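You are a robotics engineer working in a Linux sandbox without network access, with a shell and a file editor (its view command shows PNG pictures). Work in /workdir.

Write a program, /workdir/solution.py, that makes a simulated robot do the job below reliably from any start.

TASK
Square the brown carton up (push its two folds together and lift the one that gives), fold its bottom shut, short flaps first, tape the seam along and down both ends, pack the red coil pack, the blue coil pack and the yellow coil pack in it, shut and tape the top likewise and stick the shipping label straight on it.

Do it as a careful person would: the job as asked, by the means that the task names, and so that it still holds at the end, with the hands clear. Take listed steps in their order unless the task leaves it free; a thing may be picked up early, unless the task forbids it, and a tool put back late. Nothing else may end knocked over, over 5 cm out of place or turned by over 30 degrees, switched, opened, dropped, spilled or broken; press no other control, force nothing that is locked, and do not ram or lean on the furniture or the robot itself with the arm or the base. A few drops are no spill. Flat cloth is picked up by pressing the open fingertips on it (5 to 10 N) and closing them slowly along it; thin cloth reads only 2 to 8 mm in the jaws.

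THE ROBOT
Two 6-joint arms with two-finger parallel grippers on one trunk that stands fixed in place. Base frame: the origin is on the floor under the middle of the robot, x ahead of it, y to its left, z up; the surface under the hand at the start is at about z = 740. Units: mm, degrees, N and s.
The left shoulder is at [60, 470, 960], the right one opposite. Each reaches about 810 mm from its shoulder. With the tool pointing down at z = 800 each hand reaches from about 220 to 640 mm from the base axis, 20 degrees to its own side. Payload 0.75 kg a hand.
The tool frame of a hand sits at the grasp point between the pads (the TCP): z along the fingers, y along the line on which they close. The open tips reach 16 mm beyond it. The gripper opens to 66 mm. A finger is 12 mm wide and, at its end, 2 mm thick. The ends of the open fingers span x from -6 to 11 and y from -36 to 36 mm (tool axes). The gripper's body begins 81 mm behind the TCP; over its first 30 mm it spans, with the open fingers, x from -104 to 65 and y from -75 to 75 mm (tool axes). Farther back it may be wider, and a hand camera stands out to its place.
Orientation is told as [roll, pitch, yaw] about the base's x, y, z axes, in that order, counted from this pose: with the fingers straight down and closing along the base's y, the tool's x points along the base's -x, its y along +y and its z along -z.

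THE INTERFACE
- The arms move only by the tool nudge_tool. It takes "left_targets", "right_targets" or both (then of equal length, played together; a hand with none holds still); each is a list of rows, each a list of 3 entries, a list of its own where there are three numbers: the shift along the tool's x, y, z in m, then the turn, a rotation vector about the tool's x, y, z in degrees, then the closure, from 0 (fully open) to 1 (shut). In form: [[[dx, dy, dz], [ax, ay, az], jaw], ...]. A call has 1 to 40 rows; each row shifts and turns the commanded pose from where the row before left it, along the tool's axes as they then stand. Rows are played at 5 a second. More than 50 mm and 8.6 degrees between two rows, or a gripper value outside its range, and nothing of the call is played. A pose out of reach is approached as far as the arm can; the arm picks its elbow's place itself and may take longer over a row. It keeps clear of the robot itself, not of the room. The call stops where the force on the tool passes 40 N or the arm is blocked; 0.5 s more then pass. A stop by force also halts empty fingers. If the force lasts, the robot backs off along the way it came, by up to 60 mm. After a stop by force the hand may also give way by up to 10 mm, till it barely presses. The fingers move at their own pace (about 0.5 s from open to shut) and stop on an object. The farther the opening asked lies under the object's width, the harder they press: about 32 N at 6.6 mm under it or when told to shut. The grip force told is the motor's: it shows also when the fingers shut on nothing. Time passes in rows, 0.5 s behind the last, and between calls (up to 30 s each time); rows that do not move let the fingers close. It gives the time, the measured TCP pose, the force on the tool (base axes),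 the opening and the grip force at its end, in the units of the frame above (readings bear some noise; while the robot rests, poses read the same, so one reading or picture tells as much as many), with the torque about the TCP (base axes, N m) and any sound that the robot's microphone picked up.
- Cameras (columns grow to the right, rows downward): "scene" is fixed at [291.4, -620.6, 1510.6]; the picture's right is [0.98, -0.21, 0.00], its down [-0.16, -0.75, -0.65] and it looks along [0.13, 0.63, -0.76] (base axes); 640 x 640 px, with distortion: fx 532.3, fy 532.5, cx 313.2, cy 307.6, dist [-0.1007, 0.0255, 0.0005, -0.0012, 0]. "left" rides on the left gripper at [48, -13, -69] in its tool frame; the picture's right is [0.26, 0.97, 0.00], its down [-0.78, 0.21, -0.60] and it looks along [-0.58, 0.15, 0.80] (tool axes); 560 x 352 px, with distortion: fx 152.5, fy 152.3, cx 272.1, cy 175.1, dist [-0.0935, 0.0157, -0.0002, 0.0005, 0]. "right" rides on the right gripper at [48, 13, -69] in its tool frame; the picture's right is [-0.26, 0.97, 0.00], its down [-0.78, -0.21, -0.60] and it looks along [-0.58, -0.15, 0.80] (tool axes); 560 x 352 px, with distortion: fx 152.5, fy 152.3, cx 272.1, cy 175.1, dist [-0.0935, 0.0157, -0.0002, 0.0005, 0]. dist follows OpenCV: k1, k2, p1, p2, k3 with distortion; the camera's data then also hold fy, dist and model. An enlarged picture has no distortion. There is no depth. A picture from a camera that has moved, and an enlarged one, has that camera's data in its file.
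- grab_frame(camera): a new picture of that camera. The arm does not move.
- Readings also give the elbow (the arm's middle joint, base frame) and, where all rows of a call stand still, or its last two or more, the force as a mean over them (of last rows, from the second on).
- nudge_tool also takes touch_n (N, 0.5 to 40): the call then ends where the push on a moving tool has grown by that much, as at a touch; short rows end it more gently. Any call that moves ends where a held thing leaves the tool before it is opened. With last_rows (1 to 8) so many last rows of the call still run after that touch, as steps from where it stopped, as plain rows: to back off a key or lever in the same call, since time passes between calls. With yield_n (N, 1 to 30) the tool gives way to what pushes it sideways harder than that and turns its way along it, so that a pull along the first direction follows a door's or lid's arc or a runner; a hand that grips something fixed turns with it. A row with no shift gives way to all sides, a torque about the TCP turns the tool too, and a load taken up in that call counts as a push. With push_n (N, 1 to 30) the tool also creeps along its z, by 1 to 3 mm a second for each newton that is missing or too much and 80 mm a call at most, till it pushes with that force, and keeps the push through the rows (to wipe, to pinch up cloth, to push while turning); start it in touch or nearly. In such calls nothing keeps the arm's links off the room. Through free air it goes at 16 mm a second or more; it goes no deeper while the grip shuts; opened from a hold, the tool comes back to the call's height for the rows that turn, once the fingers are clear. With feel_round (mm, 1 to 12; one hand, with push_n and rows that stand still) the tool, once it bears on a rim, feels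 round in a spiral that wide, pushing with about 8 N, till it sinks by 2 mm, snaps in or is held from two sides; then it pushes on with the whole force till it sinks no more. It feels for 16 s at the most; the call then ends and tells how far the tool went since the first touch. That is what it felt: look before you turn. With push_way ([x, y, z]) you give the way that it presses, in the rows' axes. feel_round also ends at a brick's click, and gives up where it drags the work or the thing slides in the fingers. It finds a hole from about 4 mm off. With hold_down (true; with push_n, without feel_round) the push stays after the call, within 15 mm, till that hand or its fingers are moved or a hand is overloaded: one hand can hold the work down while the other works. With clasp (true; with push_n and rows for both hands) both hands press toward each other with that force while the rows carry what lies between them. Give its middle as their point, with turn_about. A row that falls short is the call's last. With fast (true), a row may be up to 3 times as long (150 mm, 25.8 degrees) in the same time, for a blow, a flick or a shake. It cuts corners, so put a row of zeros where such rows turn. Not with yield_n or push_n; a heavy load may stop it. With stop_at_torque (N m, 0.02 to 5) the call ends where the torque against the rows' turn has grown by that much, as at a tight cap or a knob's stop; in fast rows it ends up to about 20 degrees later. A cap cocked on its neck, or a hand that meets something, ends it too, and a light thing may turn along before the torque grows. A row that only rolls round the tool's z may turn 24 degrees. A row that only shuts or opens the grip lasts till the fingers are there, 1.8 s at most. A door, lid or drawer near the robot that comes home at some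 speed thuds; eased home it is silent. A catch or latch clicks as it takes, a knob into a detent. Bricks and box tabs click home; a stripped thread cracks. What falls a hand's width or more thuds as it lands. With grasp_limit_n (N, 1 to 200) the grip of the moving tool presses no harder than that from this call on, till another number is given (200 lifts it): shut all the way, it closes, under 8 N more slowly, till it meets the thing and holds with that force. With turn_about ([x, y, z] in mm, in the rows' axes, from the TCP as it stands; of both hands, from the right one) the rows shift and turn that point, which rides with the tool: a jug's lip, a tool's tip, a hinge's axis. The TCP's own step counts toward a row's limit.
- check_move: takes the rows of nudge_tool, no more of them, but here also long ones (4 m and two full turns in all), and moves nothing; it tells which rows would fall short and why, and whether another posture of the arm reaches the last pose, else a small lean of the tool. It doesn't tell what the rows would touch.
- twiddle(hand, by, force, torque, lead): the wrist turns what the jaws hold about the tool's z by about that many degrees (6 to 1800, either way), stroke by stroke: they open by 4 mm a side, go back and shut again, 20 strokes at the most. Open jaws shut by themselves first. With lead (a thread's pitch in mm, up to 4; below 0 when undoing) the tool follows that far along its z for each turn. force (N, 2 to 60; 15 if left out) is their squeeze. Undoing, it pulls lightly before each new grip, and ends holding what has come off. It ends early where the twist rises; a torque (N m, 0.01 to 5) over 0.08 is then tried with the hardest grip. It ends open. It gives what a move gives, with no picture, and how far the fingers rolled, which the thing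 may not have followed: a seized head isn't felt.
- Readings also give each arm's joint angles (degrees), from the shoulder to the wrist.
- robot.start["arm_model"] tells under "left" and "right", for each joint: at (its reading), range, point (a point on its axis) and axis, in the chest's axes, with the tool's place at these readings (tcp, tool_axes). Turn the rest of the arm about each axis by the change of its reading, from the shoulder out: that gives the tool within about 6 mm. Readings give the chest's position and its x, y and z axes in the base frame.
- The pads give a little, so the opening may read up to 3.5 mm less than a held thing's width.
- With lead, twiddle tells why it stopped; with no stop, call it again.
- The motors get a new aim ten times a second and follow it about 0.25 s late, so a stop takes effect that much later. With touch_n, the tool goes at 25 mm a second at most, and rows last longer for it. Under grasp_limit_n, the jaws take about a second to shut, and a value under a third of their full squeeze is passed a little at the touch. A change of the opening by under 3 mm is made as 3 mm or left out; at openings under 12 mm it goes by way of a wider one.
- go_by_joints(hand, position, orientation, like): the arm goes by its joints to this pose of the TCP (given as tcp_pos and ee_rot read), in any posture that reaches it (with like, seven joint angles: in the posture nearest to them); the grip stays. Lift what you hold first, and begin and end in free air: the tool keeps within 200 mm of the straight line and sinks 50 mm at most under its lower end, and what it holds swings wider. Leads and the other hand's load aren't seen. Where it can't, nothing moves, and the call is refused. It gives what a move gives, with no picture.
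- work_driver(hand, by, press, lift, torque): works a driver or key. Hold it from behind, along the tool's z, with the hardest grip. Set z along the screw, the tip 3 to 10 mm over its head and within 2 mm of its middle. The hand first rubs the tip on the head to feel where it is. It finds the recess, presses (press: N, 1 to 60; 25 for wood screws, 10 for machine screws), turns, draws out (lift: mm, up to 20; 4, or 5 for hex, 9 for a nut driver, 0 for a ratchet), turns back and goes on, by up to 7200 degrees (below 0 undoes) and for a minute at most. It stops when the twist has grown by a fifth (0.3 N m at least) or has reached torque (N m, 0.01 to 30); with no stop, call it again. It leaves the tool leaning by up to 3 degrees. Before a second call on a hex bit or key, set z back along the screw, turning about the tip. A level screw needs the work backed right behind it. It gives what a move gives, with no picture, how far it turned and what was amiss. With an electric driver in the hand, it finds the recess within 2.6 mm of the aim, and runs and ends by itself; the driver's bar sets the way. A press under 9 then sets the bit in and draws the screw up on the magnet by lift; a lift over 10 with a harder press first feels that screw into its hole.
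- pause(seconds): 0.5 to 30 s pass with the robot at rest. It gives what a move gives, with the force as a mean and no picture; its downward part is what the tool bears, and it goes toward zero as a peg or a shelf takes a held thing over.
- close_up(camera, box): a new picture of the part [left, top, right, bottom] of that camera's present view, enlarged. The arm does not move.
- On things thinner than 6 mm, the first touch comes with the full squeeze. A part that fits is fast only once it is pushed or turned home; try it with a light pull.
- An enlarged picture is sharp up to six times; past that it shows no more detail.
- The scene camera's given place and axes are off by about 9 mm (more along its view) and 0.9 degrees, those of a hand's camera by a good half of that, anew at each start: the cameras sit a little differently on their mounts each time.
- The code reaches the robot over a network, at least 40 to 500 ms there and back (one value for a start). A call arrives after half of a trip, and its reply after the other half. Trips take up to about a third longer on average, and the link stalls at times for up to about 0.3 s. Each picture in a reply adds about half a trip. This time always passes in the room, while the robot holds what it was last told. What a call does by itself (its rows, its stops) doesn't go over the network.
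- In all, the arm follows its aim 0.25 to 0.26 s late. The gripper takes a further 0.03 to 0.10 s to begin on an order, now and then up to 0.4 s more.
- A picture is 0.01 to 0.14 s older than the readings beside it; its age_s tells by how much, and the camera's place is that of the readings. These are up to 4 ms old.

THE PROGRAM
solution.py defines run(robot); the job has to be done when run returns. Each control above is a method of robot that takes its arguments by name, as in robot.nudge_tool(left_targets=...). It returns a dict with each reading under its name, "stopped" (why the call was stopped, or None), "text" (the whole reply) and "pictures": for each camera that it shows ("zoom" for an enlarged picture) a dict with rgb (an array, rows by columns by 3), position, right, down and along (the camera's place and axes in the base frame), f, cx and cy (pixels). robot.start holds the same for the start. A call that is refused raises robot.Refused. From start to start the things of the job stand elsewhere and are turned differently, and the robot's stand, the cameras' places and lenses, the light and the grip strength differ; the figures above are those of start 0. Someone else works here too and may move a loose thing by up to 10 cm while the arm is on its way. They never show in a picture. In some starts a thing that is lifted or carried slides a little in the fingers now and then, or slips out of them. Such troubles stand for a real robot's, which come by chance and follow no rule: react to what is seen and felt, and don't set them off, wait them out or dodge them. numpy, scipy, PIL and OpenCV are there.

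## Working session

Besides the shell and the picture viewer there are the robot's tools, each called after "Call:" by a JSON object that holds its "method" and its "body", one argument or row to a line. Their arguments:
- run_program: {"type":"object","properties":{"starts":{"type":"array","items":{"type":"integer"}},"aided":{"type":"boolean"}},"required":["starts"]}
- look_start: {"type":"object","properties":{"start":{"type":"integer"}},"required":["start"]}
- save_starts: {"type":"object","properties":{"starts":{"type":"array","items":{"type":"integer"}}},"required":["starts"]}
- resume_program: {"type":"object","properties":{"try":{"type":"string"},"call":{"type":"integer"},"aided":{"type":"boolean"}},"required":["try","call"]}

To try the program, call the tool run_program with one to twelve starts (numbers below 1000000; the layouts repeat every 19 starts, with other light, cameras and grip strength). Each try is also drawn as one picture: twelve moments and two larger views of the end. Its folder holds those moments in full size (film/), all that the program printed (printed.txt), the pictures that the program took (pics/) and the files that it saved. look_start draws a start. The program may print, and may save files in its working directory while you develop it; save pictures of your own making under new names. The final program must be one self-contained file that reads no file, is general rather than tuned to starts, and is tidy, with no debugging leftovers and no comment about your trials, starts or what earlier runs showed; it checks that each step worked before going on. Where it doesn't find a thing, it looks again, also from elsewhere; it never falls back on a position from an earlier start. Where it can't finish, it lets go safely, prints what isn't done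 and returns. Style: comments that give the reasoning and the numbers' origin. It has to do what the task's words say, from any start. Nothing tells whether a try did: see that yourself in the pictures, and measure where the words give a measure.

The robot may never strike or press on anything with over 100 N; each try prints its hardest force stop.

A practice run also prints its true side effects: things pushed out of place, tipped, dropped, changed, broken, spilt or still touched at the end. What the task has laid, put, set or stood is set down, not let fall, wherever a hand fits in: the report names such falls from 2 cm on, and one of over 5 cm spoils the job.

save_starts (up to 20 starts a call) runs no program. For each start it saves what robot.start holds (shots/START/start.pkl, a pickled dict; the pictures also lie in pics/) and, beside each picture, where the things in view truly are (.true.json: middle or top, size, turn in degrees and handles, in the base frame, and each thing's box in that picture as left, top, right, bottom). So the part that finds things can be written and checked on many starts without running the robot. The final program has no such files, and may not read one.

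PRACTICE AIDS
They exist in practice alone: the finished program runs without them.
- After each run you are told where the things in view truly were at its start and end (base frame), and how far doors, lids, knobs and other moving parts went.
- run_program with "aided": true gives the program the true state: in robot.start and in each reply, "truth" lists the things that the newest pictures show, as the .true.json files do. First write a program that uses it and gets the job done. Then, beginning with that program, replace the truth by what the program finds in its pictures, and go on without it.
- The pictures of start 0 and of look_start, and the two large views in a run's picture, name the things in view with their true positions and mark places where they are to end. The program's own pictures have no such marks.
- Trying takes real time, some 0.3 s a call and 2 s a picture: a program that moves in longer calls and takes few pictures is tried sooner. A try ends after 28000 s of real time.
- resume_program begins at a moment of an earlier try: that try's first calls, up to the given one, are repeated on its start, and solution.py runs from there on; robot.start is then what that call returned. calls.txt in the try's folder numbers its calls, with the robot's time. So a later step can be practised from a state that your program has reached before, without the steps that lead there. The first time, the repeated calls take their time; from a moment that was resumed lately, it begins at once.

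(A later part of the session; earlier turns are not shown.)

View /workdir/tmp/z.png

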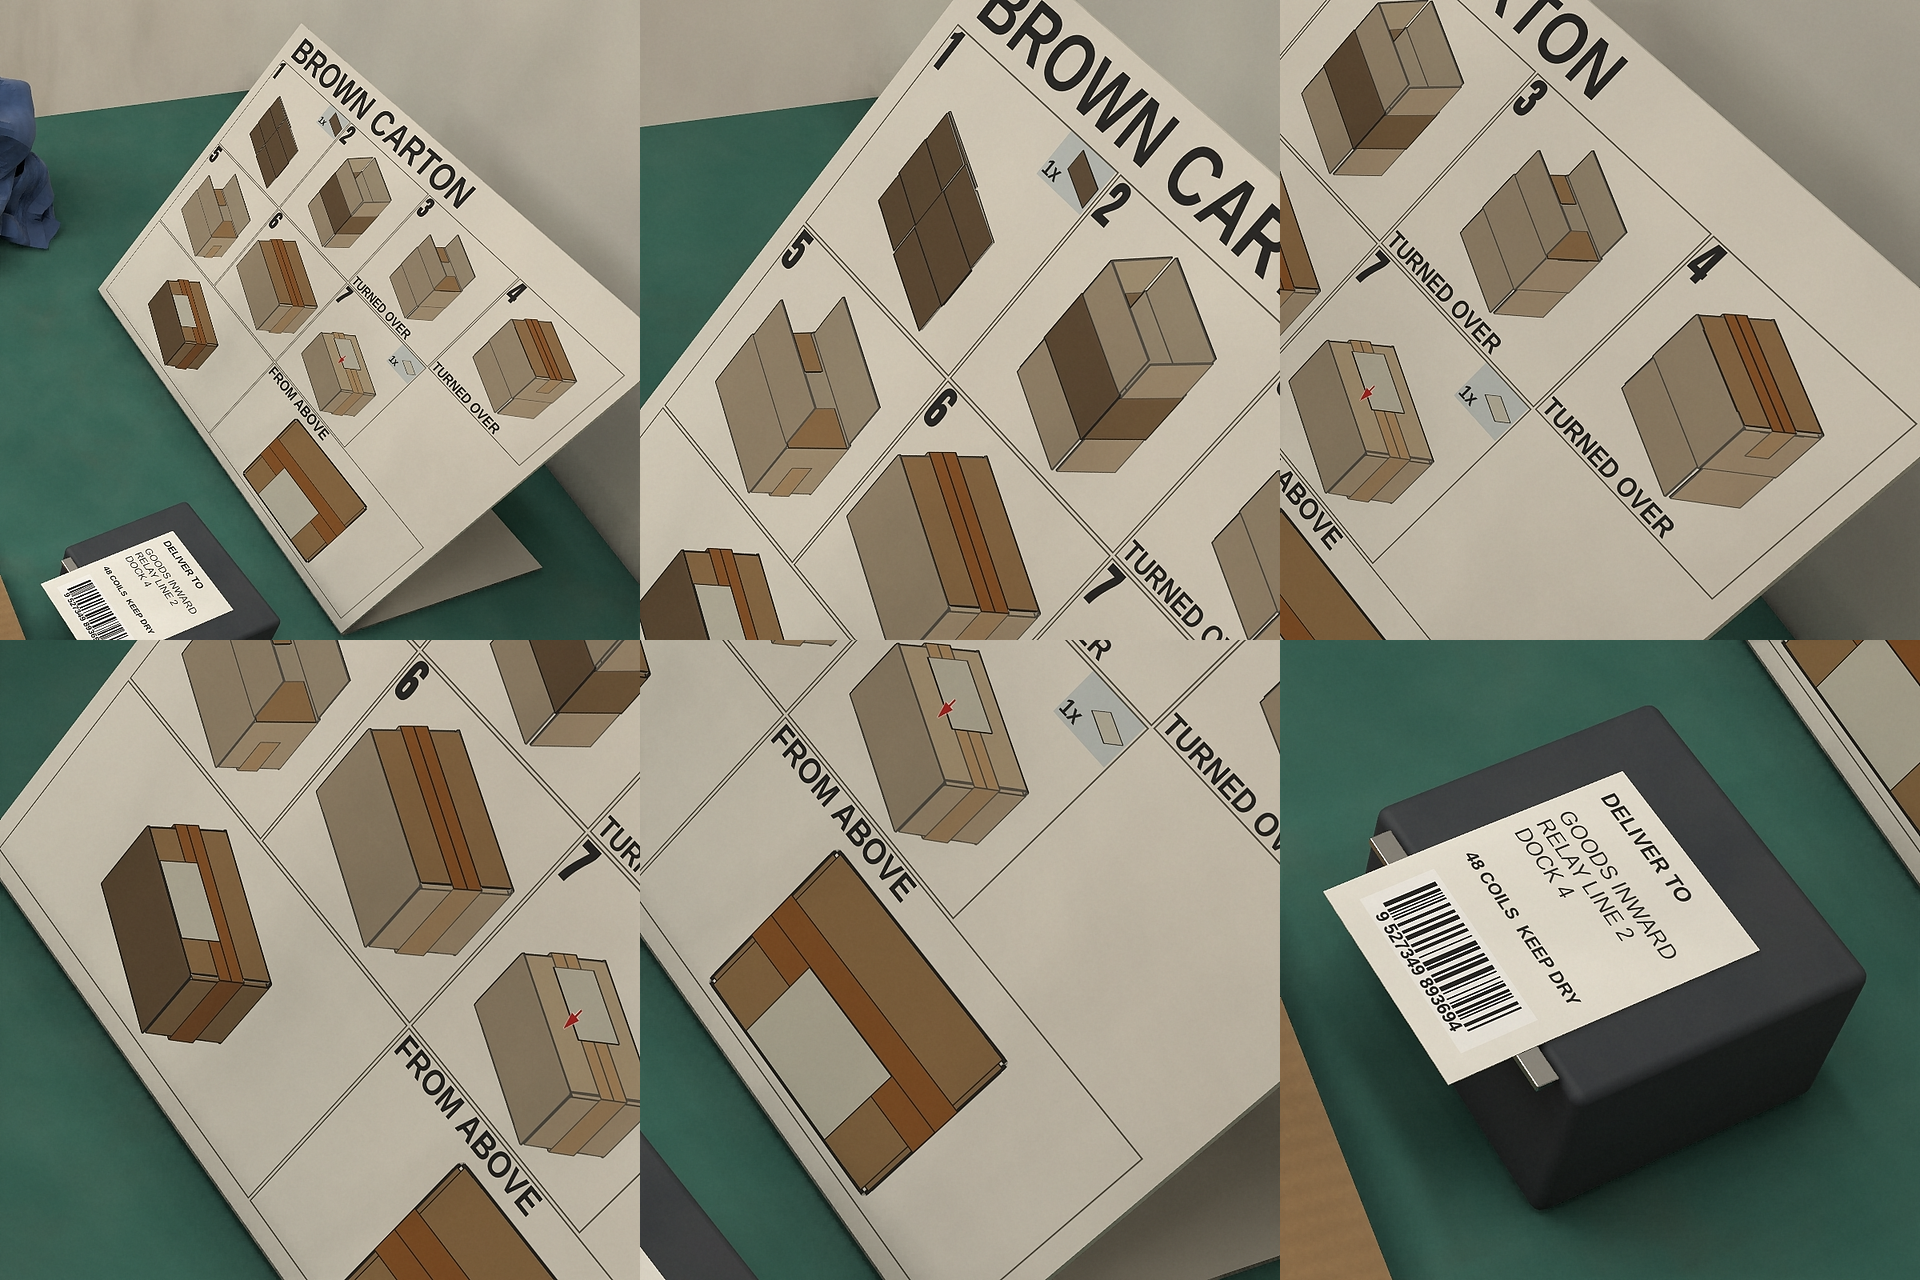

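View /workdir/runs/002_start0/film.png

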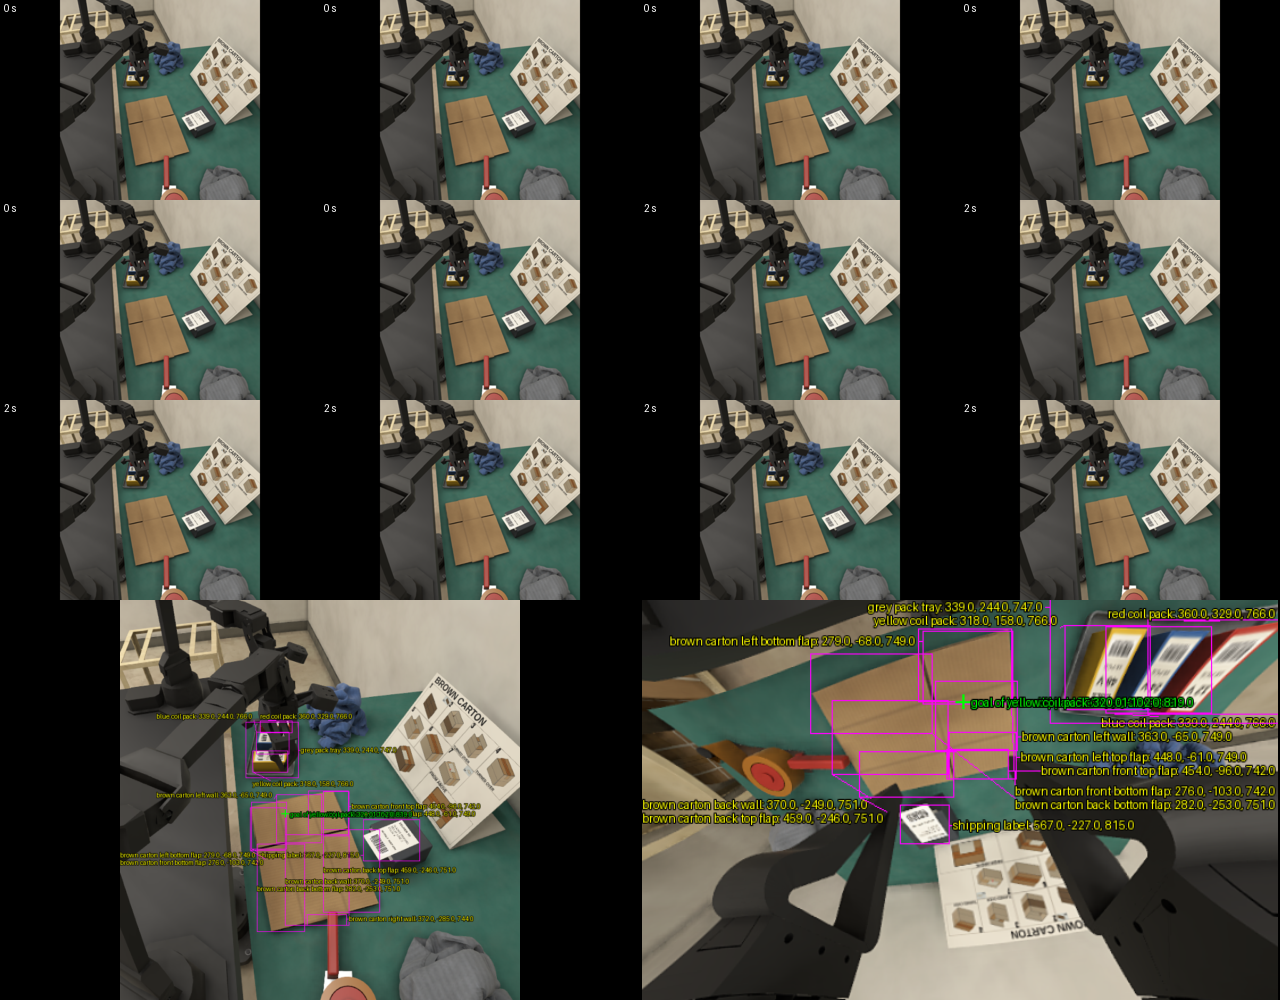

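```bash
cd /workdir; cat > solution.py <<'EOF'
def run(robot):
    p=robot.start['pictures']['scene']['position']
    if p[0]<-500:
        boxes=([440,430,620,610],[510,460,610,560],[540,500,620,580],[210,130,320,240])
    elif p[1]<-1000:
        boxes=([340,440,500,600],[400,510,490,600],[180,120,290,230],[280,170,410,300])
    else:
        boxes=([390,170,510,290],[420,190,500,270],[270,160,390,280],[160,210,290,340])
    for box in boxes:
        r = robot.close_up(camera='scene', box=box)
EOF
cat > tools.py <<'EOF'
import sys,glob,os
from PIL import Image, ImageDraw
def sheet(files,out,cols=3,w=640,label=True):
    ims=[Image.open(f).convert('RGB') for f in files]
    ims=[im.resize((w,int(im.height*w/im.width))) for im in ims]
    h=max(i.height for i in ims); rows=(len(ims)+cols-1)//cols
    W=Image.new('RGB',(w*cols,h*rows))
    for j,(im,f) in enumerate(zip(ims,files)):
        if label: ImageDraw.Draw(im).text((3,3),os.path.basename(f),fill='red')
        W.paste(im,(w*(j%cols),h*(j//cols)))
    W.save(out)
if __name__=='__main__':
    # tools.py cols width files...
    sheet(sys.argv[3:],'/workdir/tmp/z.png',int(sys.argv[1]),int(sys.argv[2]))
EOF
```

```text
(no output)
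```

Call:
{"method": "run_program", "body": {
  "starts": [10,5,4]
}}

```text
start 10: the program ran to its end; ended at 2 s after 4 calls; force stops 0; side effects: none; picture: runs/003_start10/film.png
truly, at the start (base frame, mm): red coil pack middle [384.0, 187.0, 766.0], turned 95.0 degrees; brown carton inside top [301.0, -74.0, 818.0], turned -100.0 degrees; blue coil pack middle [378.0, 275.0, 766.0], turned 93.0 degrees; yellow coil pack middle [372.0, 363.0, 766.0], turned 96.0 degrees; shipping label middle [551.0, -264.0, 815.0], turned -111.0 degrees; brown carton left wall middle [351.0, -46.0, 748.0], turned to 2.0 degrees (shut 90.0, open 0.0); brown carton left bottom flap middle [267.0, -32.0, 748.0], turned to 0.0 degrees (shut 90.0, open 0.0); brown carton front bottom flap middle [258.0, -66.0, 742.0], turned to 0.0 degrees (shut 90.0, open 0.0); brown carton left top flap middle [435.0, -61.0, 748.0], turned to 0.0 degrees (shut 90.0, open 0.0); brown carton front top flap middle [433.0, -96.0, 742.0], turned to 0.0 degrees (shut 90.0, open 0.0); brown carton back wall middle [320.0, -229.0, 751.0], turned to 178.0 degrees (shut 90.0, open 0.0); brown carton back bottom flap middle [233.0, -214.0, 751.0], turned to 0.0 degrees (shut 90.0, open 0.0); brown carton back top flap middle [408.0, -244.0, 751.0], turned to 0.0 degrees (shut 90.0, open 0.0); brown carton right top flap middle [398.0, -278.0, 744.0], turned to -0.0 degrees (shut 90.0, open 0.0); grey pack tray middle [378.0, 275.0, 747.0], turned 94.0 degrees; label feeder middle [575.0, -274.0, 777.0], turned -111.0 degrees
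truly, at the end (base frame, mm): red coil pack middle [384.0, 187.0, 766.0], turned 95.0 degrees; brown carton inside top [301.0, -74.0, 818.0], turned -100.0 degrees; blue coil pack middle [378.0, 275.0, 766.0], turned 93.0 degrees; yellow coil pack middle [372.0, 363.0, 766.0], turned 96.0 degrees; shipping label middle [551.0, -264.0, 815.0], turned -111.0 degrees; brown carton left wall middle [351.0, -46.0, 748.0], turned to 2.0 degrees (shut 90.0, open 0.0); brown carton left bottom flap middle [267.0, -32.0, 748.0], turned to 0.0 degrees (shut 90.0, open 0.0); brown carton front bottom flap middle [258.0, -66.0, 742.0], turned to 0.0 degrees (shut 90.0, open 0.0); brown carton left top flap middle [435.0, -61.0, 748.0], turned to 0.0 degrees (shut 90.0, open 0.0); brown carton front top flap middle [433.0, -96.0, 742.0], turned to 0.0 degrees (shut 90.0, open 0.0); brown carton back wall middle [320.0, -229.0, 751.0], turned to 178.0 degrees (shut 90.0, open 0.0); brown carton back bottom flap middle [233.0, -214.0, 751.0], turned to 0.0 degrees (shut 90.0, open 0.0); brown carton back top flap middle [408.0, -244.0, 751.0], turned to 0.0 degrees (shut 90.0, open 0.0); brown carton right top flap middle [398.0, -278.0, 744.0], turned to -0.0 degrees (shut 90.0, open 0.0); grey pack tray middle [378.0, 275.0, 747.0], turned 94.0 degrees; label feeder middle [575.0, -274.0, 777.0], turned -111.0 degrees
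truly, parts that move: brown carton left wall turns from 90 (shut) to 0 (open) degrees: 2 at the start, 2 to 2 on the way, 2 at the end; brown carton left bottom flap turns from 90 (shut) to 0 (open) degrees: 0 at the start, 0 to 0 on the way, 0 at the end; brown carton front bottom flap turns from 90 (shut) to 0 (open) degrees: 0 at the start, 0 to 0 on the way, 0 at the end; brown carton left top flap turns from 90 (shut) to 0 (open) degrees: 0 at the start, 0 to 0 on the way, 0 at the end; brown carton front top flap turns from 90 (shut) to 0 (open) degrees: 0 at the start, 0 to 0 on the way, 0 at the end; brown carton back wall turns from 90 (shut) to 0 (open) degrees: 178 at the start, 178 to 178 on the way, 178 at the end; brown carton back bottom flap turns from 90 (shut) to 0 (open) degrees: 0 at the start, 0 to 0 on the way, 0 at the end; brown carton back top flap turns from 90 (shut) to 0 (open) degrees: 0 at the start, 0 to 0 on the way, 0 at the end

start 5: the program ran to its end; ended at 1 s after 4 calls; force stops 0; side effects: none; picture: runs/003_start5/film.png
truly, at the start (base frame, mm): brown carton middle [412.0, -144.0, 742.0], turned -83.0 degrees; red coil pack middle [423.0, 302.0, 766.0], turned -88.0 degrees; brown carton inside top [368.0, -150.0, 819.0], turned -83.0 degrees; blue coil pack middle [425.0, 214.0, 766.0], turned -90.0 degrees; yellow coil pack middle [426.0, 126.0, 766.0], turned -87.0 degrees; shipping label middle [619.0, -307.0, 815.0], turned -84.0 degrees; grey pack tray middle [425.0, 214.0, 747.0], turned -89.0 degrees; brown carton front bottom flap middle [324.0, -156.0, 742.0], turned to 0.0 degrees (shut 90.0, open 0.0); brown carton left bottom flap middle [324.0, -121.0, 749.0], turned to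 0.0 degrees (shut 90.0, open 0.0); brown carton left wall middle [408.0, -110.0, 749.0], turned to 2.0 degrees (shut 90.0, open 0.0); brown carton back bottom flap middle [344.0, -305.0, 751.0], turned to 0.2 degrees (shut 90.0, open 0.0); brown carton back wall middle [432.0, -293.0, 751.0], turned to 178.0 degrees (shut 90.0, open 0.0); blue work shirt middle [625.0, 288.0, 784.0], its own corners (two of the hem, then the upper outer ends) [[533.0, 280.0, 743.0], [636.0, 306.0, 742.0], [545.0, 164.0, 752.0], [558.0, 347.0, 741.0]], the middle of its top edge [734.0, 257.0, 745.0], 12% lying open; brown carton right wall middle [436.0, -328.0, 744.0], turned to 2.0 degrees (shut 90.0, open 0.0); brown carton left top flap middle [492.0, -99.0, 749.0], turned to 0.0 degrees (shut 90.0, open 0.0); brown carton front top flap middle [501.0, -133.0, 742.0], turned to 0.0 degrees (shut 90.0, open 0.0)
truly, at the end (base frame, mm): brown carton middle [412.0, -144.0, 742.0], turned -83.0 degrees; red coil pack middle [423.0, 302.0, 766.0], turned -88.0 degrees; brown carton inside top [368.0, -150.0, 819.0], turned -83.0 degrees; blue coil pack middle [425.0, 214.0, 766.0], turned -90.0 degrees; yellow coil pack middle [426.0, 126.0, 766.0], turned -87.0 degrees; shipping label middle [619.0, -307.0, 815.0], turned -84.0 degrees; grey pack tray middle [425.0, 214.0, 747.0], turned -89.0 degrees; brown carton front bottom flap middle [324.0, -156.0, 742.0], turned to 0.0 degrees (shut 90.0, open 0.0); brown carton left bottom flap middle [324.0, -121.0, 749.0], turned to 0.0 degrees (shut 90.0, open 0.0); brown carton left wall middle [408.0, -110.0, 749.0], turned to 2.0 degrees (shut 90.0, open 0.0); brown carton back bottom flap middle [344.0, -305.0, 751.0], turned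 to 0.2 degrees (shut 90.0, open 0.0); brown carton back wall middle [432.0, -293.0, 751.0], turned to 178.0 degrees (shut 90.0, open 0.0); blue work shirt middle [625.0, 288.0, 784.0], its own corners (two of the hem, then the upper outer ends) [[533.0, 280.0, 743.0], [636.0, 306.0, 742.0], [545.0, 164.0, 752.0], [558.0, 347.0, 741.0]], the middle of its top edge [734.0, 257.0, 745.0], 12% lying open; brown carton right wall middle [436.0, -328.0, 744.0], turned to 2.0 degrees (shut 90.0, open 0.0); brown carton left top flap middle [492.0, -99.0, 749.0], turned to 0.0 degrees (shut 90.0, open 0.0); brown carton front top flap middle [501.0, -133.0, 742.0], turned to 0.0 degrees (shut 90.0, open 0.0)
truly, parts that move: brown carton front bottom flap turns from 90 (shut) to 0 (open) degrees: 0 at the start, 0 to 0 on the way, 0 at the end; brown carton left bottom flap turns from 90 (shut) to 0 (open) degrees: 0 at the start, 0 to 0 on the way, 0 at the end; brown carton left wall turns from 90 (shut) to 0 (open) degrees: 2 at the start, 2 to 2 on the way, 2 at the end; brown carton back bottom flap turns from 90 (shut) to 0 (open) degrees: 0.2 at the start, 0.2 to 0.2 on the way, 0.2 at the end; brown carton back wall turns from 90 (shut) to 0 (open) degrees: 178 at the start, 178 to 178 on the way, 178 at the end; brown carton right wall turns from 90 (shut) to 0 (open) degrees: 2 at the start, 2 to 2 on the way, 2 at the end; brown carton left top flap turns from 90 (shut) to 0 (open) degrees: 0 at the start, 0 to 0 on the way, 0 at the end; brown carton front top flap turns from 90 (shut) to 0 (open) degrees: 0 at the start, 0 to 0 on the way, 0 at the end

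start 4: the program ran to its end; ended at 1 s after 4 calls; force stops 0; side effects: none; picture: runs/003_start4/film.png
truly, at the start (base frame, mm): brown carton middle [319.0, -75.0, 742.0], turned -90.0 degrees; red coil pack middle [311.0, 320.0, 766.0], turned -86.0 degrees; brown carton inside top [274.0, -75.0, 818.0], turned -90.0 degrees; blue coil pack middle [314.0, 232.0, 766.0], turned -89.0 degrees; yellow coil pack middle [317.0, 144.0, 766.0], turned -86.0 degrees; shipping label middle [533.0, -285.0, 815.0], turned -90.0 degrees; brown carton left wall middle [319.0, -40.0, 748.0], turned to 2.0 degrees (shut 90.0, open 0.0); brown carton left top flap middle [404.0, -40.0, 748.0], turned to 0.0 degrees (shut 90.0, open 0.0); brown carton front top flap middle [408.0, -75.0, 742.0], turned to 0.0 degrees (shut 90.0, open 0.0); grey pack tray middle [314.0, 232.0, 747.0], turned -88.0 degrees; brown carton left bottom flap middle [234.0, -40.0, 748.0], turned to 0.0 degrees (shut 90.0, open 0.0); brown carton back wall middle [319.0, -225.0, 751.0], turned to 178.0 degrees (shut 90.0, open 0.0); brown carton front bottom flap middle [230.0, -75.0, 742.0], turned to 0.0 degrees (shut 90.0, open 0.0); brown carton back top flap middle [408.0, -225.0, 751.0], turned to 0.0 degrees (shut 90.0, open 0.0); brown carton back bottom flap middle [230.0, -225.0, 751.0], turned to 0.0 degrees (shut 90.0, open 0.0); blue work shirt middle [525.0, 338.0, 784.0], its own corners (two of the hem, then the upper outer ends) [[433.0, 330.0, 743.0], [536.0, 356.0, 742.0], [445.0, 214.0, 752.0], [458.0, 397.0, 741.0]], the middle of its top edge [634.0, 307.0, 745.0], 12% lying open
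truly, at the end (base frame, mm): brown carton middle [319.0, -75.0, 742.0], turned -90.0 degrees; red coil pack middle [311.0, 320.0, 766.0], turned -86.0 degrees; brown carton inside top [274.0, -75.0, 818.0], turned -90.0 degrees; blue coil pack middle [314.0, 232.0, 766.0], turned -89.0 degrees; yellow coil pack middle [317.0, 144.0, 766.0], turned -86.0 degrees; shipping label middle [533.0, -285.0, 815.0], turned -90.0 degrees; brown carton left wall middle [319.0, -40.0, 748.0], turned to 2.0 degrees (shut 90.0, open 0.0); brown carton left top flap middle [404.0, -40.0, 748.0], turned to 0.0 degrees (shut 90.0, open 0.0); brown carton front top flap middle [408.0, -75.0, 742.0], turned to 0.0 degrees (shut 90.0, open 0.0); grey pack tray middle [314.0, 232.0, 747.0], turned -88.0 degrees; brown carton left bottom flap middle [234.0, -40.0, 748.0], turned to 0.0 degrees (shut 90.0, open 0.0); brown carton back wall middle [319.0, -225.0, 751.0], turned to 178.0 degrees (shut 90.0, open 0.0); brown carton front bottom flap middle [230.0, -75.0, 742.0], turned to 0.0 degrees (shut 90.0, open 0.0); brown carton back top flap middle [408.0, -225.0, 751.0], turned to 0.0 degrees (shut 90.0, open 0.0); brown carton back bottom flap middle [230.0, -225.0, 751.0], turned to 0.0 degrees (shut 90.0, open 0.0); blue work shirt middle [525.0, 338.0, 784.0], its own corners (two of the hem, then the upper outer ends) [[433.0, 330.0, 743.0], [536.0, 356.0, 742.0], [445.0, 214.0, 752.0], [458.0, 397.0, 741.0]], the middle of its top edge [634.0, 307.0, 745.0], 12% lying open
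truly, parts that move: brown carton left wall turns from 90 (shut) to 0 (open) degrees: 2 at the start, 2 to 2 on the way, 2 at the end; brown carton left top flap turns from 90 (shut) to 0 (open) degrees: 0 at the start, 0 to 0 on the way, 0 at the end; brown carton front top flap turns from 90 (shut) to 0 (open) degrees: 0 at the start, 0 to 0 on the way, 0 at the end; brown carton left bottom flap turns from 90 (shut) to 0 (open) degrees: 0 at the start, 0 to 0 on the way, 0 at the end; brown carton back wall turns from 90 (shut) to 0 (open) degrees: 178 at the start, 178 to 178 on the way, 178 at the end; brown carton front bottom flap turns from 90 (shut) to 0 (open) degrees: 0 at the start, 0 to 0 on the way, 0 at the end; brown carton back top flap turns from 90 (shut) to 0 (open) degrees: 0 at the start, 0 to 0 on the way, 0 at the end; brown carton back bottom flap turns from 90 (shut) to 0 (open) degrees: 0 at the start, 0 to 0 on the way, 0 at the end
```

```bash
cd /workdir; ls runs; python3 tools.py 4 500 runs/*start10/pics/*zoom.png runs/*start5/pics/*zoom.png runs/*start4/pics/*zoom.png
```

```text
002_start0
003_start10
003_start4
003_start5
```

View /workdir/tmp/z.png

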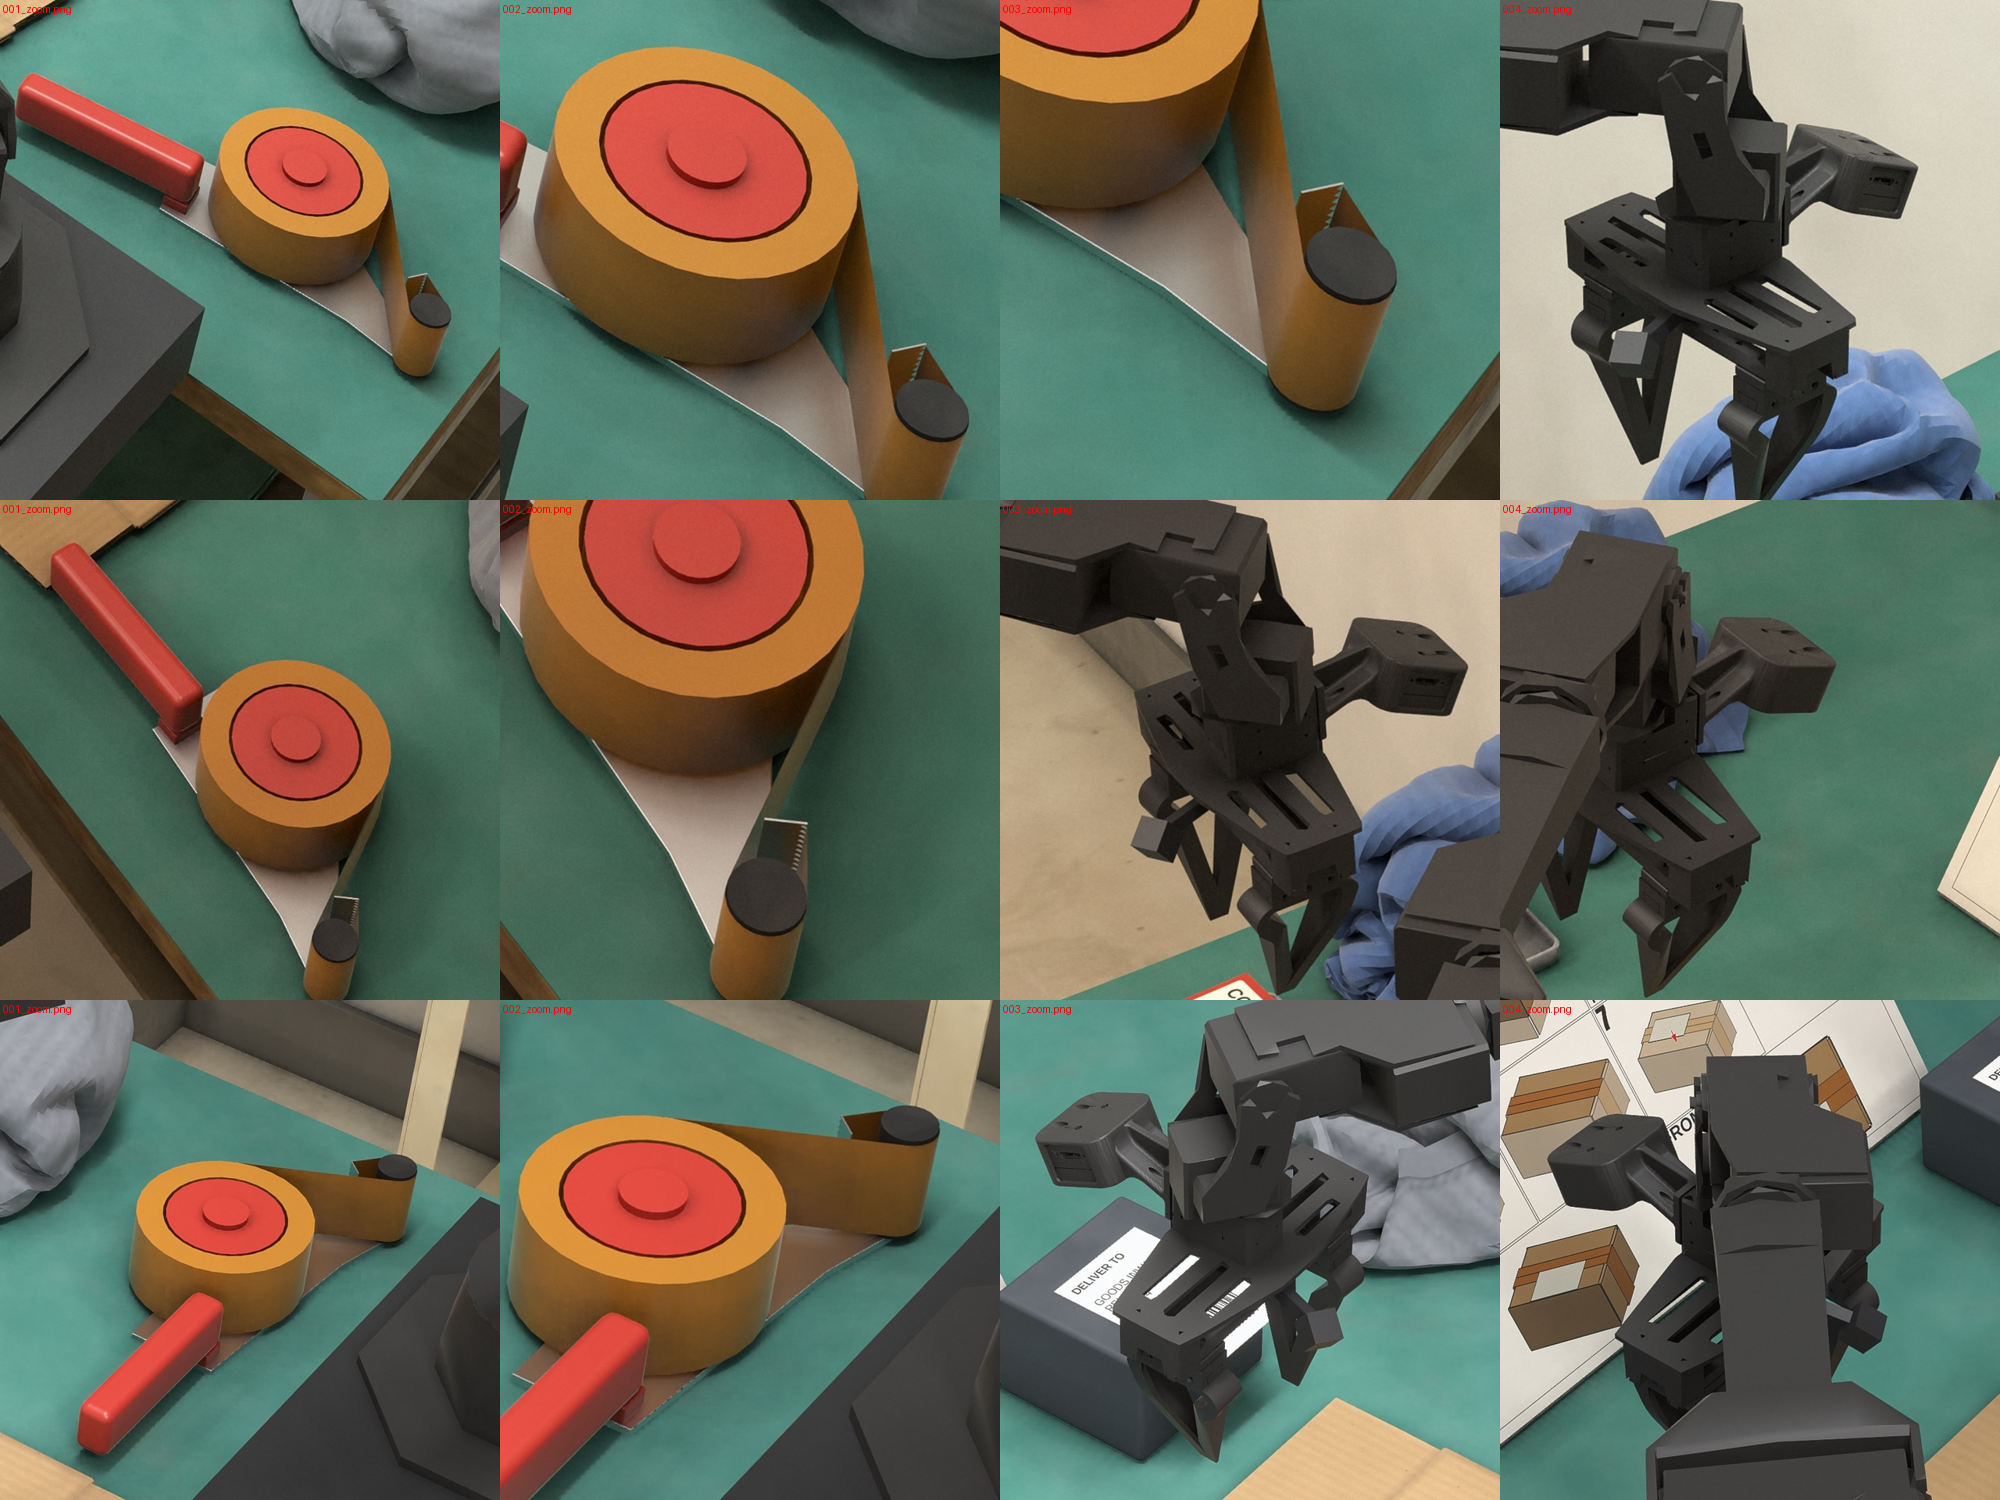

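```bash
cd /workdir; mkdir -p src; cat > src/lib0.py <<'EOF'
import json, math, time, pickle
import numpy as np
from scipy.spatial.transform import Rotation as Rot
np.set_printoptions(precision=1, suppress=True, linewidth=160)
DOWN = np.diag([-1.0, 1.0, -1.0])
def V(*a): return np.array(a, float)
def unit(v): v=np.asarray(v,float); return v/np.linalg.norm(v)
def rot(axis, deg): return Rot.from_rotvec(unit(axis)*math.radians(deg)).as_matrix()
def rv(R): return np.degrees(Rot.from_matrix(R).as_rotvec())
def from_rpy(rpy): return Rot.from_euler('xyz', rpy, degrees=True).as_matrix() @ DOWN
def to_rpy(R): return Rot.from_matrix(R @ DOWN).as_euler('xyz', degrees=True)
EOF
cat src/lib0.py > solution.py; cat >> solution.py <<'EOF'
def run(robot):
    import os
    print(os.getcwd(), os.listdir('.'))
    s=robot.start
    def show(r): print(r['time'], r['right_tcp_pos'], r['right_ee_rot'], r['right_ft_force'], r['right_joint angles'], r['stopped'], list(r['pictures']))
    t=time.time()
    r=robot.nudge_tool(right_targets=[[[0,0,0],[0,0,0],0]]); print(r['text']); print(r.keys()); print(time.time()-t)
    for i in range(3):
        r=robot.nudge_tool(right_targets=[[[0,0,0],[0,0,0],0]]); show(r)
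    t=time.time()
    r=robot.nudge_tool(right_targets=[[[0,-0.04,0],[0,0,0],0]]*8); show(r); print(time.time()-t)
    for i in range(3):
        r=robot.nudge_tool(right_targets=[[[0,0,0],[0,0,0],0]]); show(r)
    for i in range(4):
        r=robot.nudge_tool(right_targets=[[[0,0,0.02],[0,0,0],0]]); show(r)
    for i in range(4):
        r=robot.nudge_tool(right_targets=[[[0,0,-0.002],[0,0,0],0]]); show(r)
    r=robot.check_move(right_targets=[[[-0.6,0,0],[0,0,0],0]]); print(r['text']); print(r.keys())
    r=robot.check_move(right_targets=[[[-0.01,0,0],[0,0,0],0]]); print(r['text'])
    t=time.time()
    r=robot.grab_frame(camera='right'); print(r['text'], time.time()-t); print([ (t['name']) for t in r['truth']])
    print([t for t in r['truth'] if 'tape' in t['name']])
    r=robot.close_up(camera='right', box=[100,0,400,300]); print(r['pictures']['zoom']['rgb'].shape)
    r=robot.pause(seconds=0.5); print(r['text'])
EOF
```

```text
(no output)
```

Call:
{"method": "run_program", "body": {
  "starts": [0],
  "aided": true
}}

```text
start 0: the program ran to its end; ended at 20 s after 21 calls; force stops 0; side effects: none; picture: runs/004_start0/film.png
truly, at the start (base frame, mm): brown carton middle [365.0, -100.0, 742.0], turned -88.0 degrees; red coil pack middle [360.0, 329.0, 766.0], turned -102.0 degrees; brown carton inside top [320.0, -102.0, 819.0], turned -88.0 degrees; blue coil pack middle [339.0, 244.0, 766.0], turned -105.0 degrees; yellow coil pack middle [318.0, 158.0, 766.0], turned -102.0 degrees; shipping label middle [567.0, -227.0, 815.0], turned -78.0 degrees; grey pack tray middle [339.0, 244.0, 747.0], turned -104.0 degrees; brown carton left wall middle [363.0, -65.0, 749.0], turned to 2.0 degrees (shut 90.0, open 0.0);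 brown carton left bottom flap middle [279.0, -68.0, 749.0], turned to 0.0 degrees (shut 90.0, open 0.0); brown carton front bottom flap middle [276.0, -103.0, 742.0], turned to 0.0 degrees (shut 90.0, open 0.0); brown carton left top flap middle [448.0, -61.0, 749.0], turned to 0.0 degrees (shut 90.0, open 0.0); brown carton back wall middle [370.0, -249.0, 751.0], turned to 178.0 degrees (shut 90.0, open 0.0); brown carton front top flap middle [454.0, -96.0, 742.0], turned to 0.0 degrees (shut 90.0, open 0.0); brown carton back bottom flap middle [282.0, -253.0, 751.0], turned to 0.0 degrees (shut 90.0, open 0.0); brown carton back top flap middle [459.0, -246.0, 751.0], turned to 0.0 degrees (shut 90.0, open 0.0); brown carton right wall middle [372.0, -285.0, 744.0], turned to 2.0 degrees (shut 90.0, open 0.0)
truly, at the end (base frame, mm): brown carton middle [365.0, -100.0, 742.0], turned -88.0 degrees; red coil pack middle [360.0, 329.0, 766.0], turned -102.0 degrees; brown carton inside top [320.0, -102.0, 819.0], turned -88.0 degrees; blue coil pack middle [339.0, 244.0, 766.0], turned -105.0 degrees; yellow coil pack middle [318.0, 158.0, 766.0], turned -102.0 degrees; shipping label middle [567.0, -227.0, 815.0], turned -78.0 degrees; red tape gun middle [368.0, -510.0, 769.0], turned -104.0 degrees; brown carton right bottom flap middle [287.0, -288.0, 744.0], turned to -0.0 degrees (shut 90.0, open 0.0); grey pack tray middle [339.0, 244.0, 747.0], turned -104.0 degrees; brown carton back bottom flap middle [282.0, -253.0, 751.0], turned to 0.0 degrees (shut 90.0, open 0.0); brown carton back wall middle [370.0, -249.0, 751.0], turned to 178.0 degrees (shut 90.0, open 0.0); brown carton right top flap middle [457.0, -281.0, 744.0], turned to -0.0 degrees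 (shut 90.0, open 0.0); brown carton back top flap middle [459.0, -246.0, 751.0], turned to 0.0 degrees (shut 90.0, open 0.0); brown carton left wall middle [363.0, -65.0, 749.0], turned to 2.0 degrees (shut 90.0, open 0.0); brown carton left bottom flap middle [279.0, -68.0, 749.0], turned to 0.0 degrees (shut 90.0, open 0.0); grey work shirt middle [588.0, -571.0, 786.0], its own corners (two of the hem, then the upper outer ends) [[683.0, -613.0, 742.0], [654.0, -595.0, 741.0], [685.0, -532.0, 770.0], [683.0, -544.0, 744.0]], the middle of its top edge [530.0, -549.0, 820.0], 12% lying open
truly, parts that move: brown carton left wall turns from 90 (shut) to 0 (open) degrees: 2 at the start, 2 to 2 on the way, 2 at the end; brown carton left bottom flap turns from 90 (shut) to 0 (open) degrees: 0 at the start, 0 to 0 on the way, 0 at the end; brown carton front bottom flap turns from 90 (shut) to 0 (open) degrees: 0 at the start, 0 to 0 on the way, 0 at the end; brown carton left top flap turns from 90 (shut) to 0 (open) degrees: 0 at the start, 0 to 0 on the way, 0 at the end; brown carton back wall turns from 90 (shut) to 0 (open) degrees: 178 at the start, 178 to 178 on the way, 178 at the end; brown carton front top flap turns from 90 (shut) to 0 (open) degrees: 0 at the start, 0 to 0 on the way, 0 at the end; brown carton back bottom flap turns from 90 (shut) to 0 (open) degrees: 0 at the start, 0 to 0 on the way, 0 at the end; brown carton back top flap turns from 90 (shut) to 0 (open) degrees: 0 at the start, 0 to 0 on the way, 0 at the end
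[]
10.2 [334.7, -441.4, 1024.1] [0.1, 0.9, 0.0] [7.7, 0.9, 4.7] [5.8, -14.5, 0.0, 112.5, 0.2, 83.0, 5.7] None []
11.2 [333.4, -441.3, 1007.0] [0.1, 0.5, 0.0] [5.0, 1.1, 5.0] [5.8, -14.5, 0.0, 115.8, 0.2, 79.3, 5.7] None []
12.2 [332.1, -441.5, 989.9] [0.2, 0.0, 0.0] [2.2, -0.6, 6.4] [5.8, -14.4, 0.0, 119.0, 0.2, 75.3, 5.7] None []
13.3 [333.0, -441.2, 970.1] [0.2, 0.0, 0.1] [1.8, -0.3, 5.5] [5.9, -13.1, 0.0, 121.7, 0.2, 71.4, 5.7] None []
14.3 [332.4, -441.0, 969.2] [0.2, 0.0, 0.1] [-2.6, -0.5, 0.6] [5.9, -13.1, 0.0, 121.9, 0.2, 71.2, 5.8] None []
15.2 [331.9, -441.0, 969.2] [0.2, 0.2, 0.1] [-4.4, -0.3, -1.4] [5.9, -13.0, 0.0, 121.9, 0.2, 71.4, 5.8] None []
16.3 [331.3, -441.3, 969.1] [0.2, 0.4, 0.1] [-4.5, -1.2, -2.8] [5.9, -13.0, 0.0, 121.9, 0.2, 71.6, 5.7] None []
17.2 [330.1, -441.3, 969.2] [0.1, 0.7, 0.0] [-5.5, -2.0, -6.2] [5.9, -13.0, 0.0, 121.8, 0.2, 72.0, 5.8] None []
right hand would fall short: row 1 (row 1: the arm is stretched; short by 308.0 mm and 0.0 degrees; no clear posture reaches the last pose from here)
dict_keys(['stopped', 'text', 'right hand would fall short', 'truth', 'pictures'])
every row is in reach
taken 0.5795700550079346
['brown carton', 'red coil pack', 'brown carton inside', 'blue coil pack', 'yellow coil pack', 'shipping label', 'red tape gun', 'brown carton right bottom flap', 'brown carton right wall', 'grey pack tray', 'brown carton back bottom flap', 'brown carton back wall', 'brown carton right top flap', 'brown carton back top flap', 'brown carton left wall', 'brown carton left bottom flap']
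[{'name': 'red tape gun', 'centre': [368.0, -510.0, 769.0], 'size': [307.0, 125.0, 58.0], 'yaw': -104.0, 'tilt': 0, 'foot_top_z': [740.0, 798.0], 'handles': [[374.0, -415.0, 769.0]]}]
(350, 560, 3)
time: 20.0
left_tcp_pos: [324.9, 142.1, 1008.5]
left_ee_rot: [0.5, 0.5, 0.0]
left_ft_force: [0.8, -1.5, 0.4]
left_mean force: [1.26, -1.32, 0.36]
left_torque: [0.09, 0.02, 0.01]
left_gripper_width: 66.0
left_finger_force: 0.0
left_joint angles: [51.1, 13.0, 0.0, 82.9, 0.1, 84.8, 51.0]
left_elbow: [139.1, 372.0, 1239.0]
right_tcp_pos: [330.9, -440.8, 969.9]
right_ee_rot: [0.1, 0.6, 0.1]
right_ft_force: [-6.2, -1.1, -3.9]
right_mean force: [-5.67, -1.32, -4.46]
right_torque: [-0.03, -0.32, 0.01]
right_gripper_width: 66.0
right_finger_force: 0.0
right_joint angles: [6.0, -13.0, 0.0, 121.7, 0.2, 72.0, 5.8]
right_elbow: [49.9, -470.9, 1266.0]
chest position: [0.1, -0.1, 959.9]
chest axes: [[1.0, 0.0, 0.0], [0.0, 1.0, 0.0], [0.0, 0.0, 1.0]]
```

```bash
cd /workdir; d=$(ls -d runs/* | tail -1); cat $d/printed.txt | cut -c1-600; ls $d/pics
```

```text
/workdir/runs/004_start0 ['.link', 'solution.py', 'printed.txt', 'pics']
time: 0.9
left_tcp_pos: [324.7, 141.9, 1008.9]
left_ee_rot: [0.6, 0.4, -0.1]
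left_ft_force: [3.0, -4.0, 3.2]
left_mean force: [1.86, -3.75, 3.04]
left_torque: [0.35, 0.14, 0.02]
left_gripper_width: 66.0
left_finger_force: 0.1
left_joint angles: [51.1, 13.1, 0.0, 82.7, 0.0, 85.0, 51.0]
left_elbow: [139.1, 372.0, 1239.0]
right_tcp_pos: [333.1, -120.5, 1040.7]
right_ee_rot: [-0.6, 0.5, 0.0]
right_ft_force: [-2.4, -2.7, -3.2]
right_mean force: [-2.82, -3.65, -2.42]
right_torque: [0.25, -0.24, -0.02]
right_gripper_width: 66.0
right_finger_force: 0.0
right_joint angles: [52.0, 17.4, 0.0, 70.3, 0.1, 93.1, 51.9]
right_elbow: [150.1, -355.0, 1228.1]
right joints allow a turn about the tool's z of: [120.0, -220.0]
chest position: [0.1, -0.1, 959.9]
chest axes: [[1.0, 0.0, 0.0], [0.0, 1.0, 0.0], [0.0, 0.0, 1.0]]
dict_keys(['stopped', 'text', 'time', 'left_tcp_pos', 'left_ee_rot', 'left_ft_force', 'left_mean force', 'left_torque', 'left_gripper_width', 'left_finger_force', 'left_joint angles', 'left_elbow', 'right_tcp_pos', 'right_ee_rot', 'right_ft_force', 'right_mean force', 'right_torque', 'right_gripper_width', 'right_finger_force', 'right_joint angles', 'right_elbow', "right joints allow a turn about the tool's z of", 'chest position', 'chest axes', 'truth', 'pictures'])
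0.27019238471984863
1.8 [333.1, -120.5, 1040.7] [-0.6, 0.5, 0.0] [-2.3, -3.0, -2.8] [52.0, 17.4, 0.0, 70.3, 0.1, 93.1, 51.9] None []
2.8 [333.1, -120.5, 1040.8] [-0.6, 0.5, 0.0] [-2.3, -2.6, -1.8] [52.0, 17.4, 0.0, 70.3, 0.1, 93.1, 51.9] None []
3.8 [333.1, -120.5, 1040.8] [-0.6, 0.5, 0.0] [-3.3, -2.9, -1.3] [52.0, 17.4, 0.0, 70.3, 0.1, 93.1, 51.9] None []
6.2 [337.3, -439.4, 1041.4] [0.1, 1.0, 0.2] [10.6, 1.8, 3.4] [6.2, -14.3, 0.0, 108.9, 0.2, 86.4, 6.0] None []
0.724984884262085
7.3 [336.3, -440.9, 1040.8] [0.1, 1.1, 0.1] [10.8, 2.5, 5.0] [5.9, -14.5, 0.0, 109.2, 0.2, 86.4, 5.8] None []
8.2 [336.1, -441.0, 1040.7] [0.1, 1.1, 0.0] [10.0, 1.4, 4.1] [5.8, -14.5, 0.0, 109.2, 0.2, 86.4, 5.7] None []
9.2 [335.9, -441.0, 1040.6] [0.1, 1.2, 0.0] [9.1, 2.4, 2.7] [5.8, -14.5, 0.0, 109.3, 0.2, 86.4, 5.7] None []
10.2 [334.7, -441.4, 1024.1] [0.1, 0.9, 0.0] [7.7, 0.9, 4.7] [5.8, -14.5, 0.0, 112.5, 0.2, 83.0, 5.7] None []
11.2 [333.4, -441.3, 1007.0] [0.1, 0.5, 0.0] [5.0, 1.1, 5.0] [5.8, -14.5, 0.0, 115.8, 0.2, 79.3, 5.7] None []
12.2 [332.1, -441.5, 989.9] [0.2, 0.0, 0.0] [2.2, -0.6, 6.4] [5.8, -14.4, 0.0, 119.0, 0.2, 75.3, 5.7] None []
13.3 [333.0, -441.2, 970.1] [0.2, 0.0, 0.1] [1.8, -0.3, 5.5] [5.9, -13.1, 0.0, 121.7, 0.2, 71.4, 5.7] None []
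14.3 [332.4, -441.0, 969.2] [0.2, 0.0, 0.1] [-2.6, -0.5, 0.6] [5.9, -13.1, 0.0, 121.9, 0.2, 71.2, 5.8] None []
15.2 [331.9, -441.0, 969.2] [0.2, 0.2, 0.1] [-4.4, -0.3, -1.4] [5.9, -13.0, 0.0, 121.9, 0.2, 71.4, 5.8] None []
16.3 [331.3, -441.3, 969.1] [0.2, 0.4, 0.1] [-4.5, -1.2, -2.8] [5.9, -13.0, 0.0, 121.9, 0.2, 71.6, 5.7] None []
17.2 [330.1, -441.3, 969.2] [0.1, 0.7, 0.0] [-5.5, -2.0, -6.2] [5.9, -13.0, 0.0, 121.8, 0.2, 72.0, 5.8] None []
right hand would fall short: row 1 (row 1: the arm is stretched; short by 308.0 mm and 0.0 degrees; no clear posture reaches the last pose from here)
dict_keys(['stopped', 'text', 'right hand would fall short', 'truth', 'pictures'])
every row is in reach
taken 0.5795700550079346
['brown carton', 'red coil pack', 'brown carton inside', 'blue coil pack', 'yellow coil pack', 'shipping label', 'red tape gun', 'brown carton right bottom flap', 'brown carton right wall', 'grey pack tray', 'brown carton back bottom flap', 'brown carton back wall', 'brown carton right top flap', 'brown carton back top flap', 'brown carton left wall', 'brown carton left bottom flap']
[{'name': 'red tape gun', 'centre': [368.0, -510.0, 769.0], 'size': [307.0, 125.0, 58.0], 'yaw': -104.0, 'tilt': 0, 'foot_top_z': [740.0, 798.0], 'handles': [[374.0, -415.0, 769.0]]}]
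(350, 560, 3)
time: 20.0
left_tcp_pos: [324.9, 142.1, 1008.5]
left_ee_rot: [0.5, 0.5, 0.0]
left_ft_force: [0.8, -1.5, 0.4]
left_mean force: [1.26, -1.32, 0.36]
left_torque: [0.09, 0.02, 0.01]
left_gripper_width: 66.0
left_finger_force: 0.0
left_joint angles: [51.1, 13.0, 0.0, 82.9, 0.1, 84.8, 51.0]
left_elbow: [139.1, 372.0, 1239.0]
right_tcp_pos: [330.9, -440.8, 969.9]
right_ee_rot: [0.1, 0.6, 0.1]
right_ft_force: [-6.2, -1.1, -3.9]
right_mean force: [-5.67, -1.32, -4.46]
right_torque: [-0.03, -0.32, 0.01]
right_gripper_width: 66.0
right_finger_force: 0.0
right_joint angles: [6.0, -13.0, 0.0, 121.7, 0.2, 72.0, 5.8]
right_elbow: [49.9, -470.9, 1266.0]
chest position: [0.1, -0.1, 959.9]
chest axes: [[1.0, 0.0, 0.0], [0.0, 1.0, 0.0], [0.0, 0.0, 1.0]]
000_left.json
000_left.png
000_right.json
000_right.png
000_scene.json
000_scene.png
022_right.json
022_right.png
023_zoom.json
023_zoom.png
```

```bash
cd /workdir; d=$(ls -d runs/* | tail -1); python3 tools.py 2 840 $d/pics/022_right.png $d/pics/023_zoom.png; cat $d/pics/023_zoom.json
```

```text
{"position": [283.0, -428.5, 1039.2], "right": [0.2531, 0.9674, -0.001], "down": [0.7834, -0.2044, 0.5869], "along": [0.5676, -0.1494, -0.8097], "f": 153.2, "cx": 306.1, "cy": 203.9, "age_s": 0.096}
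```

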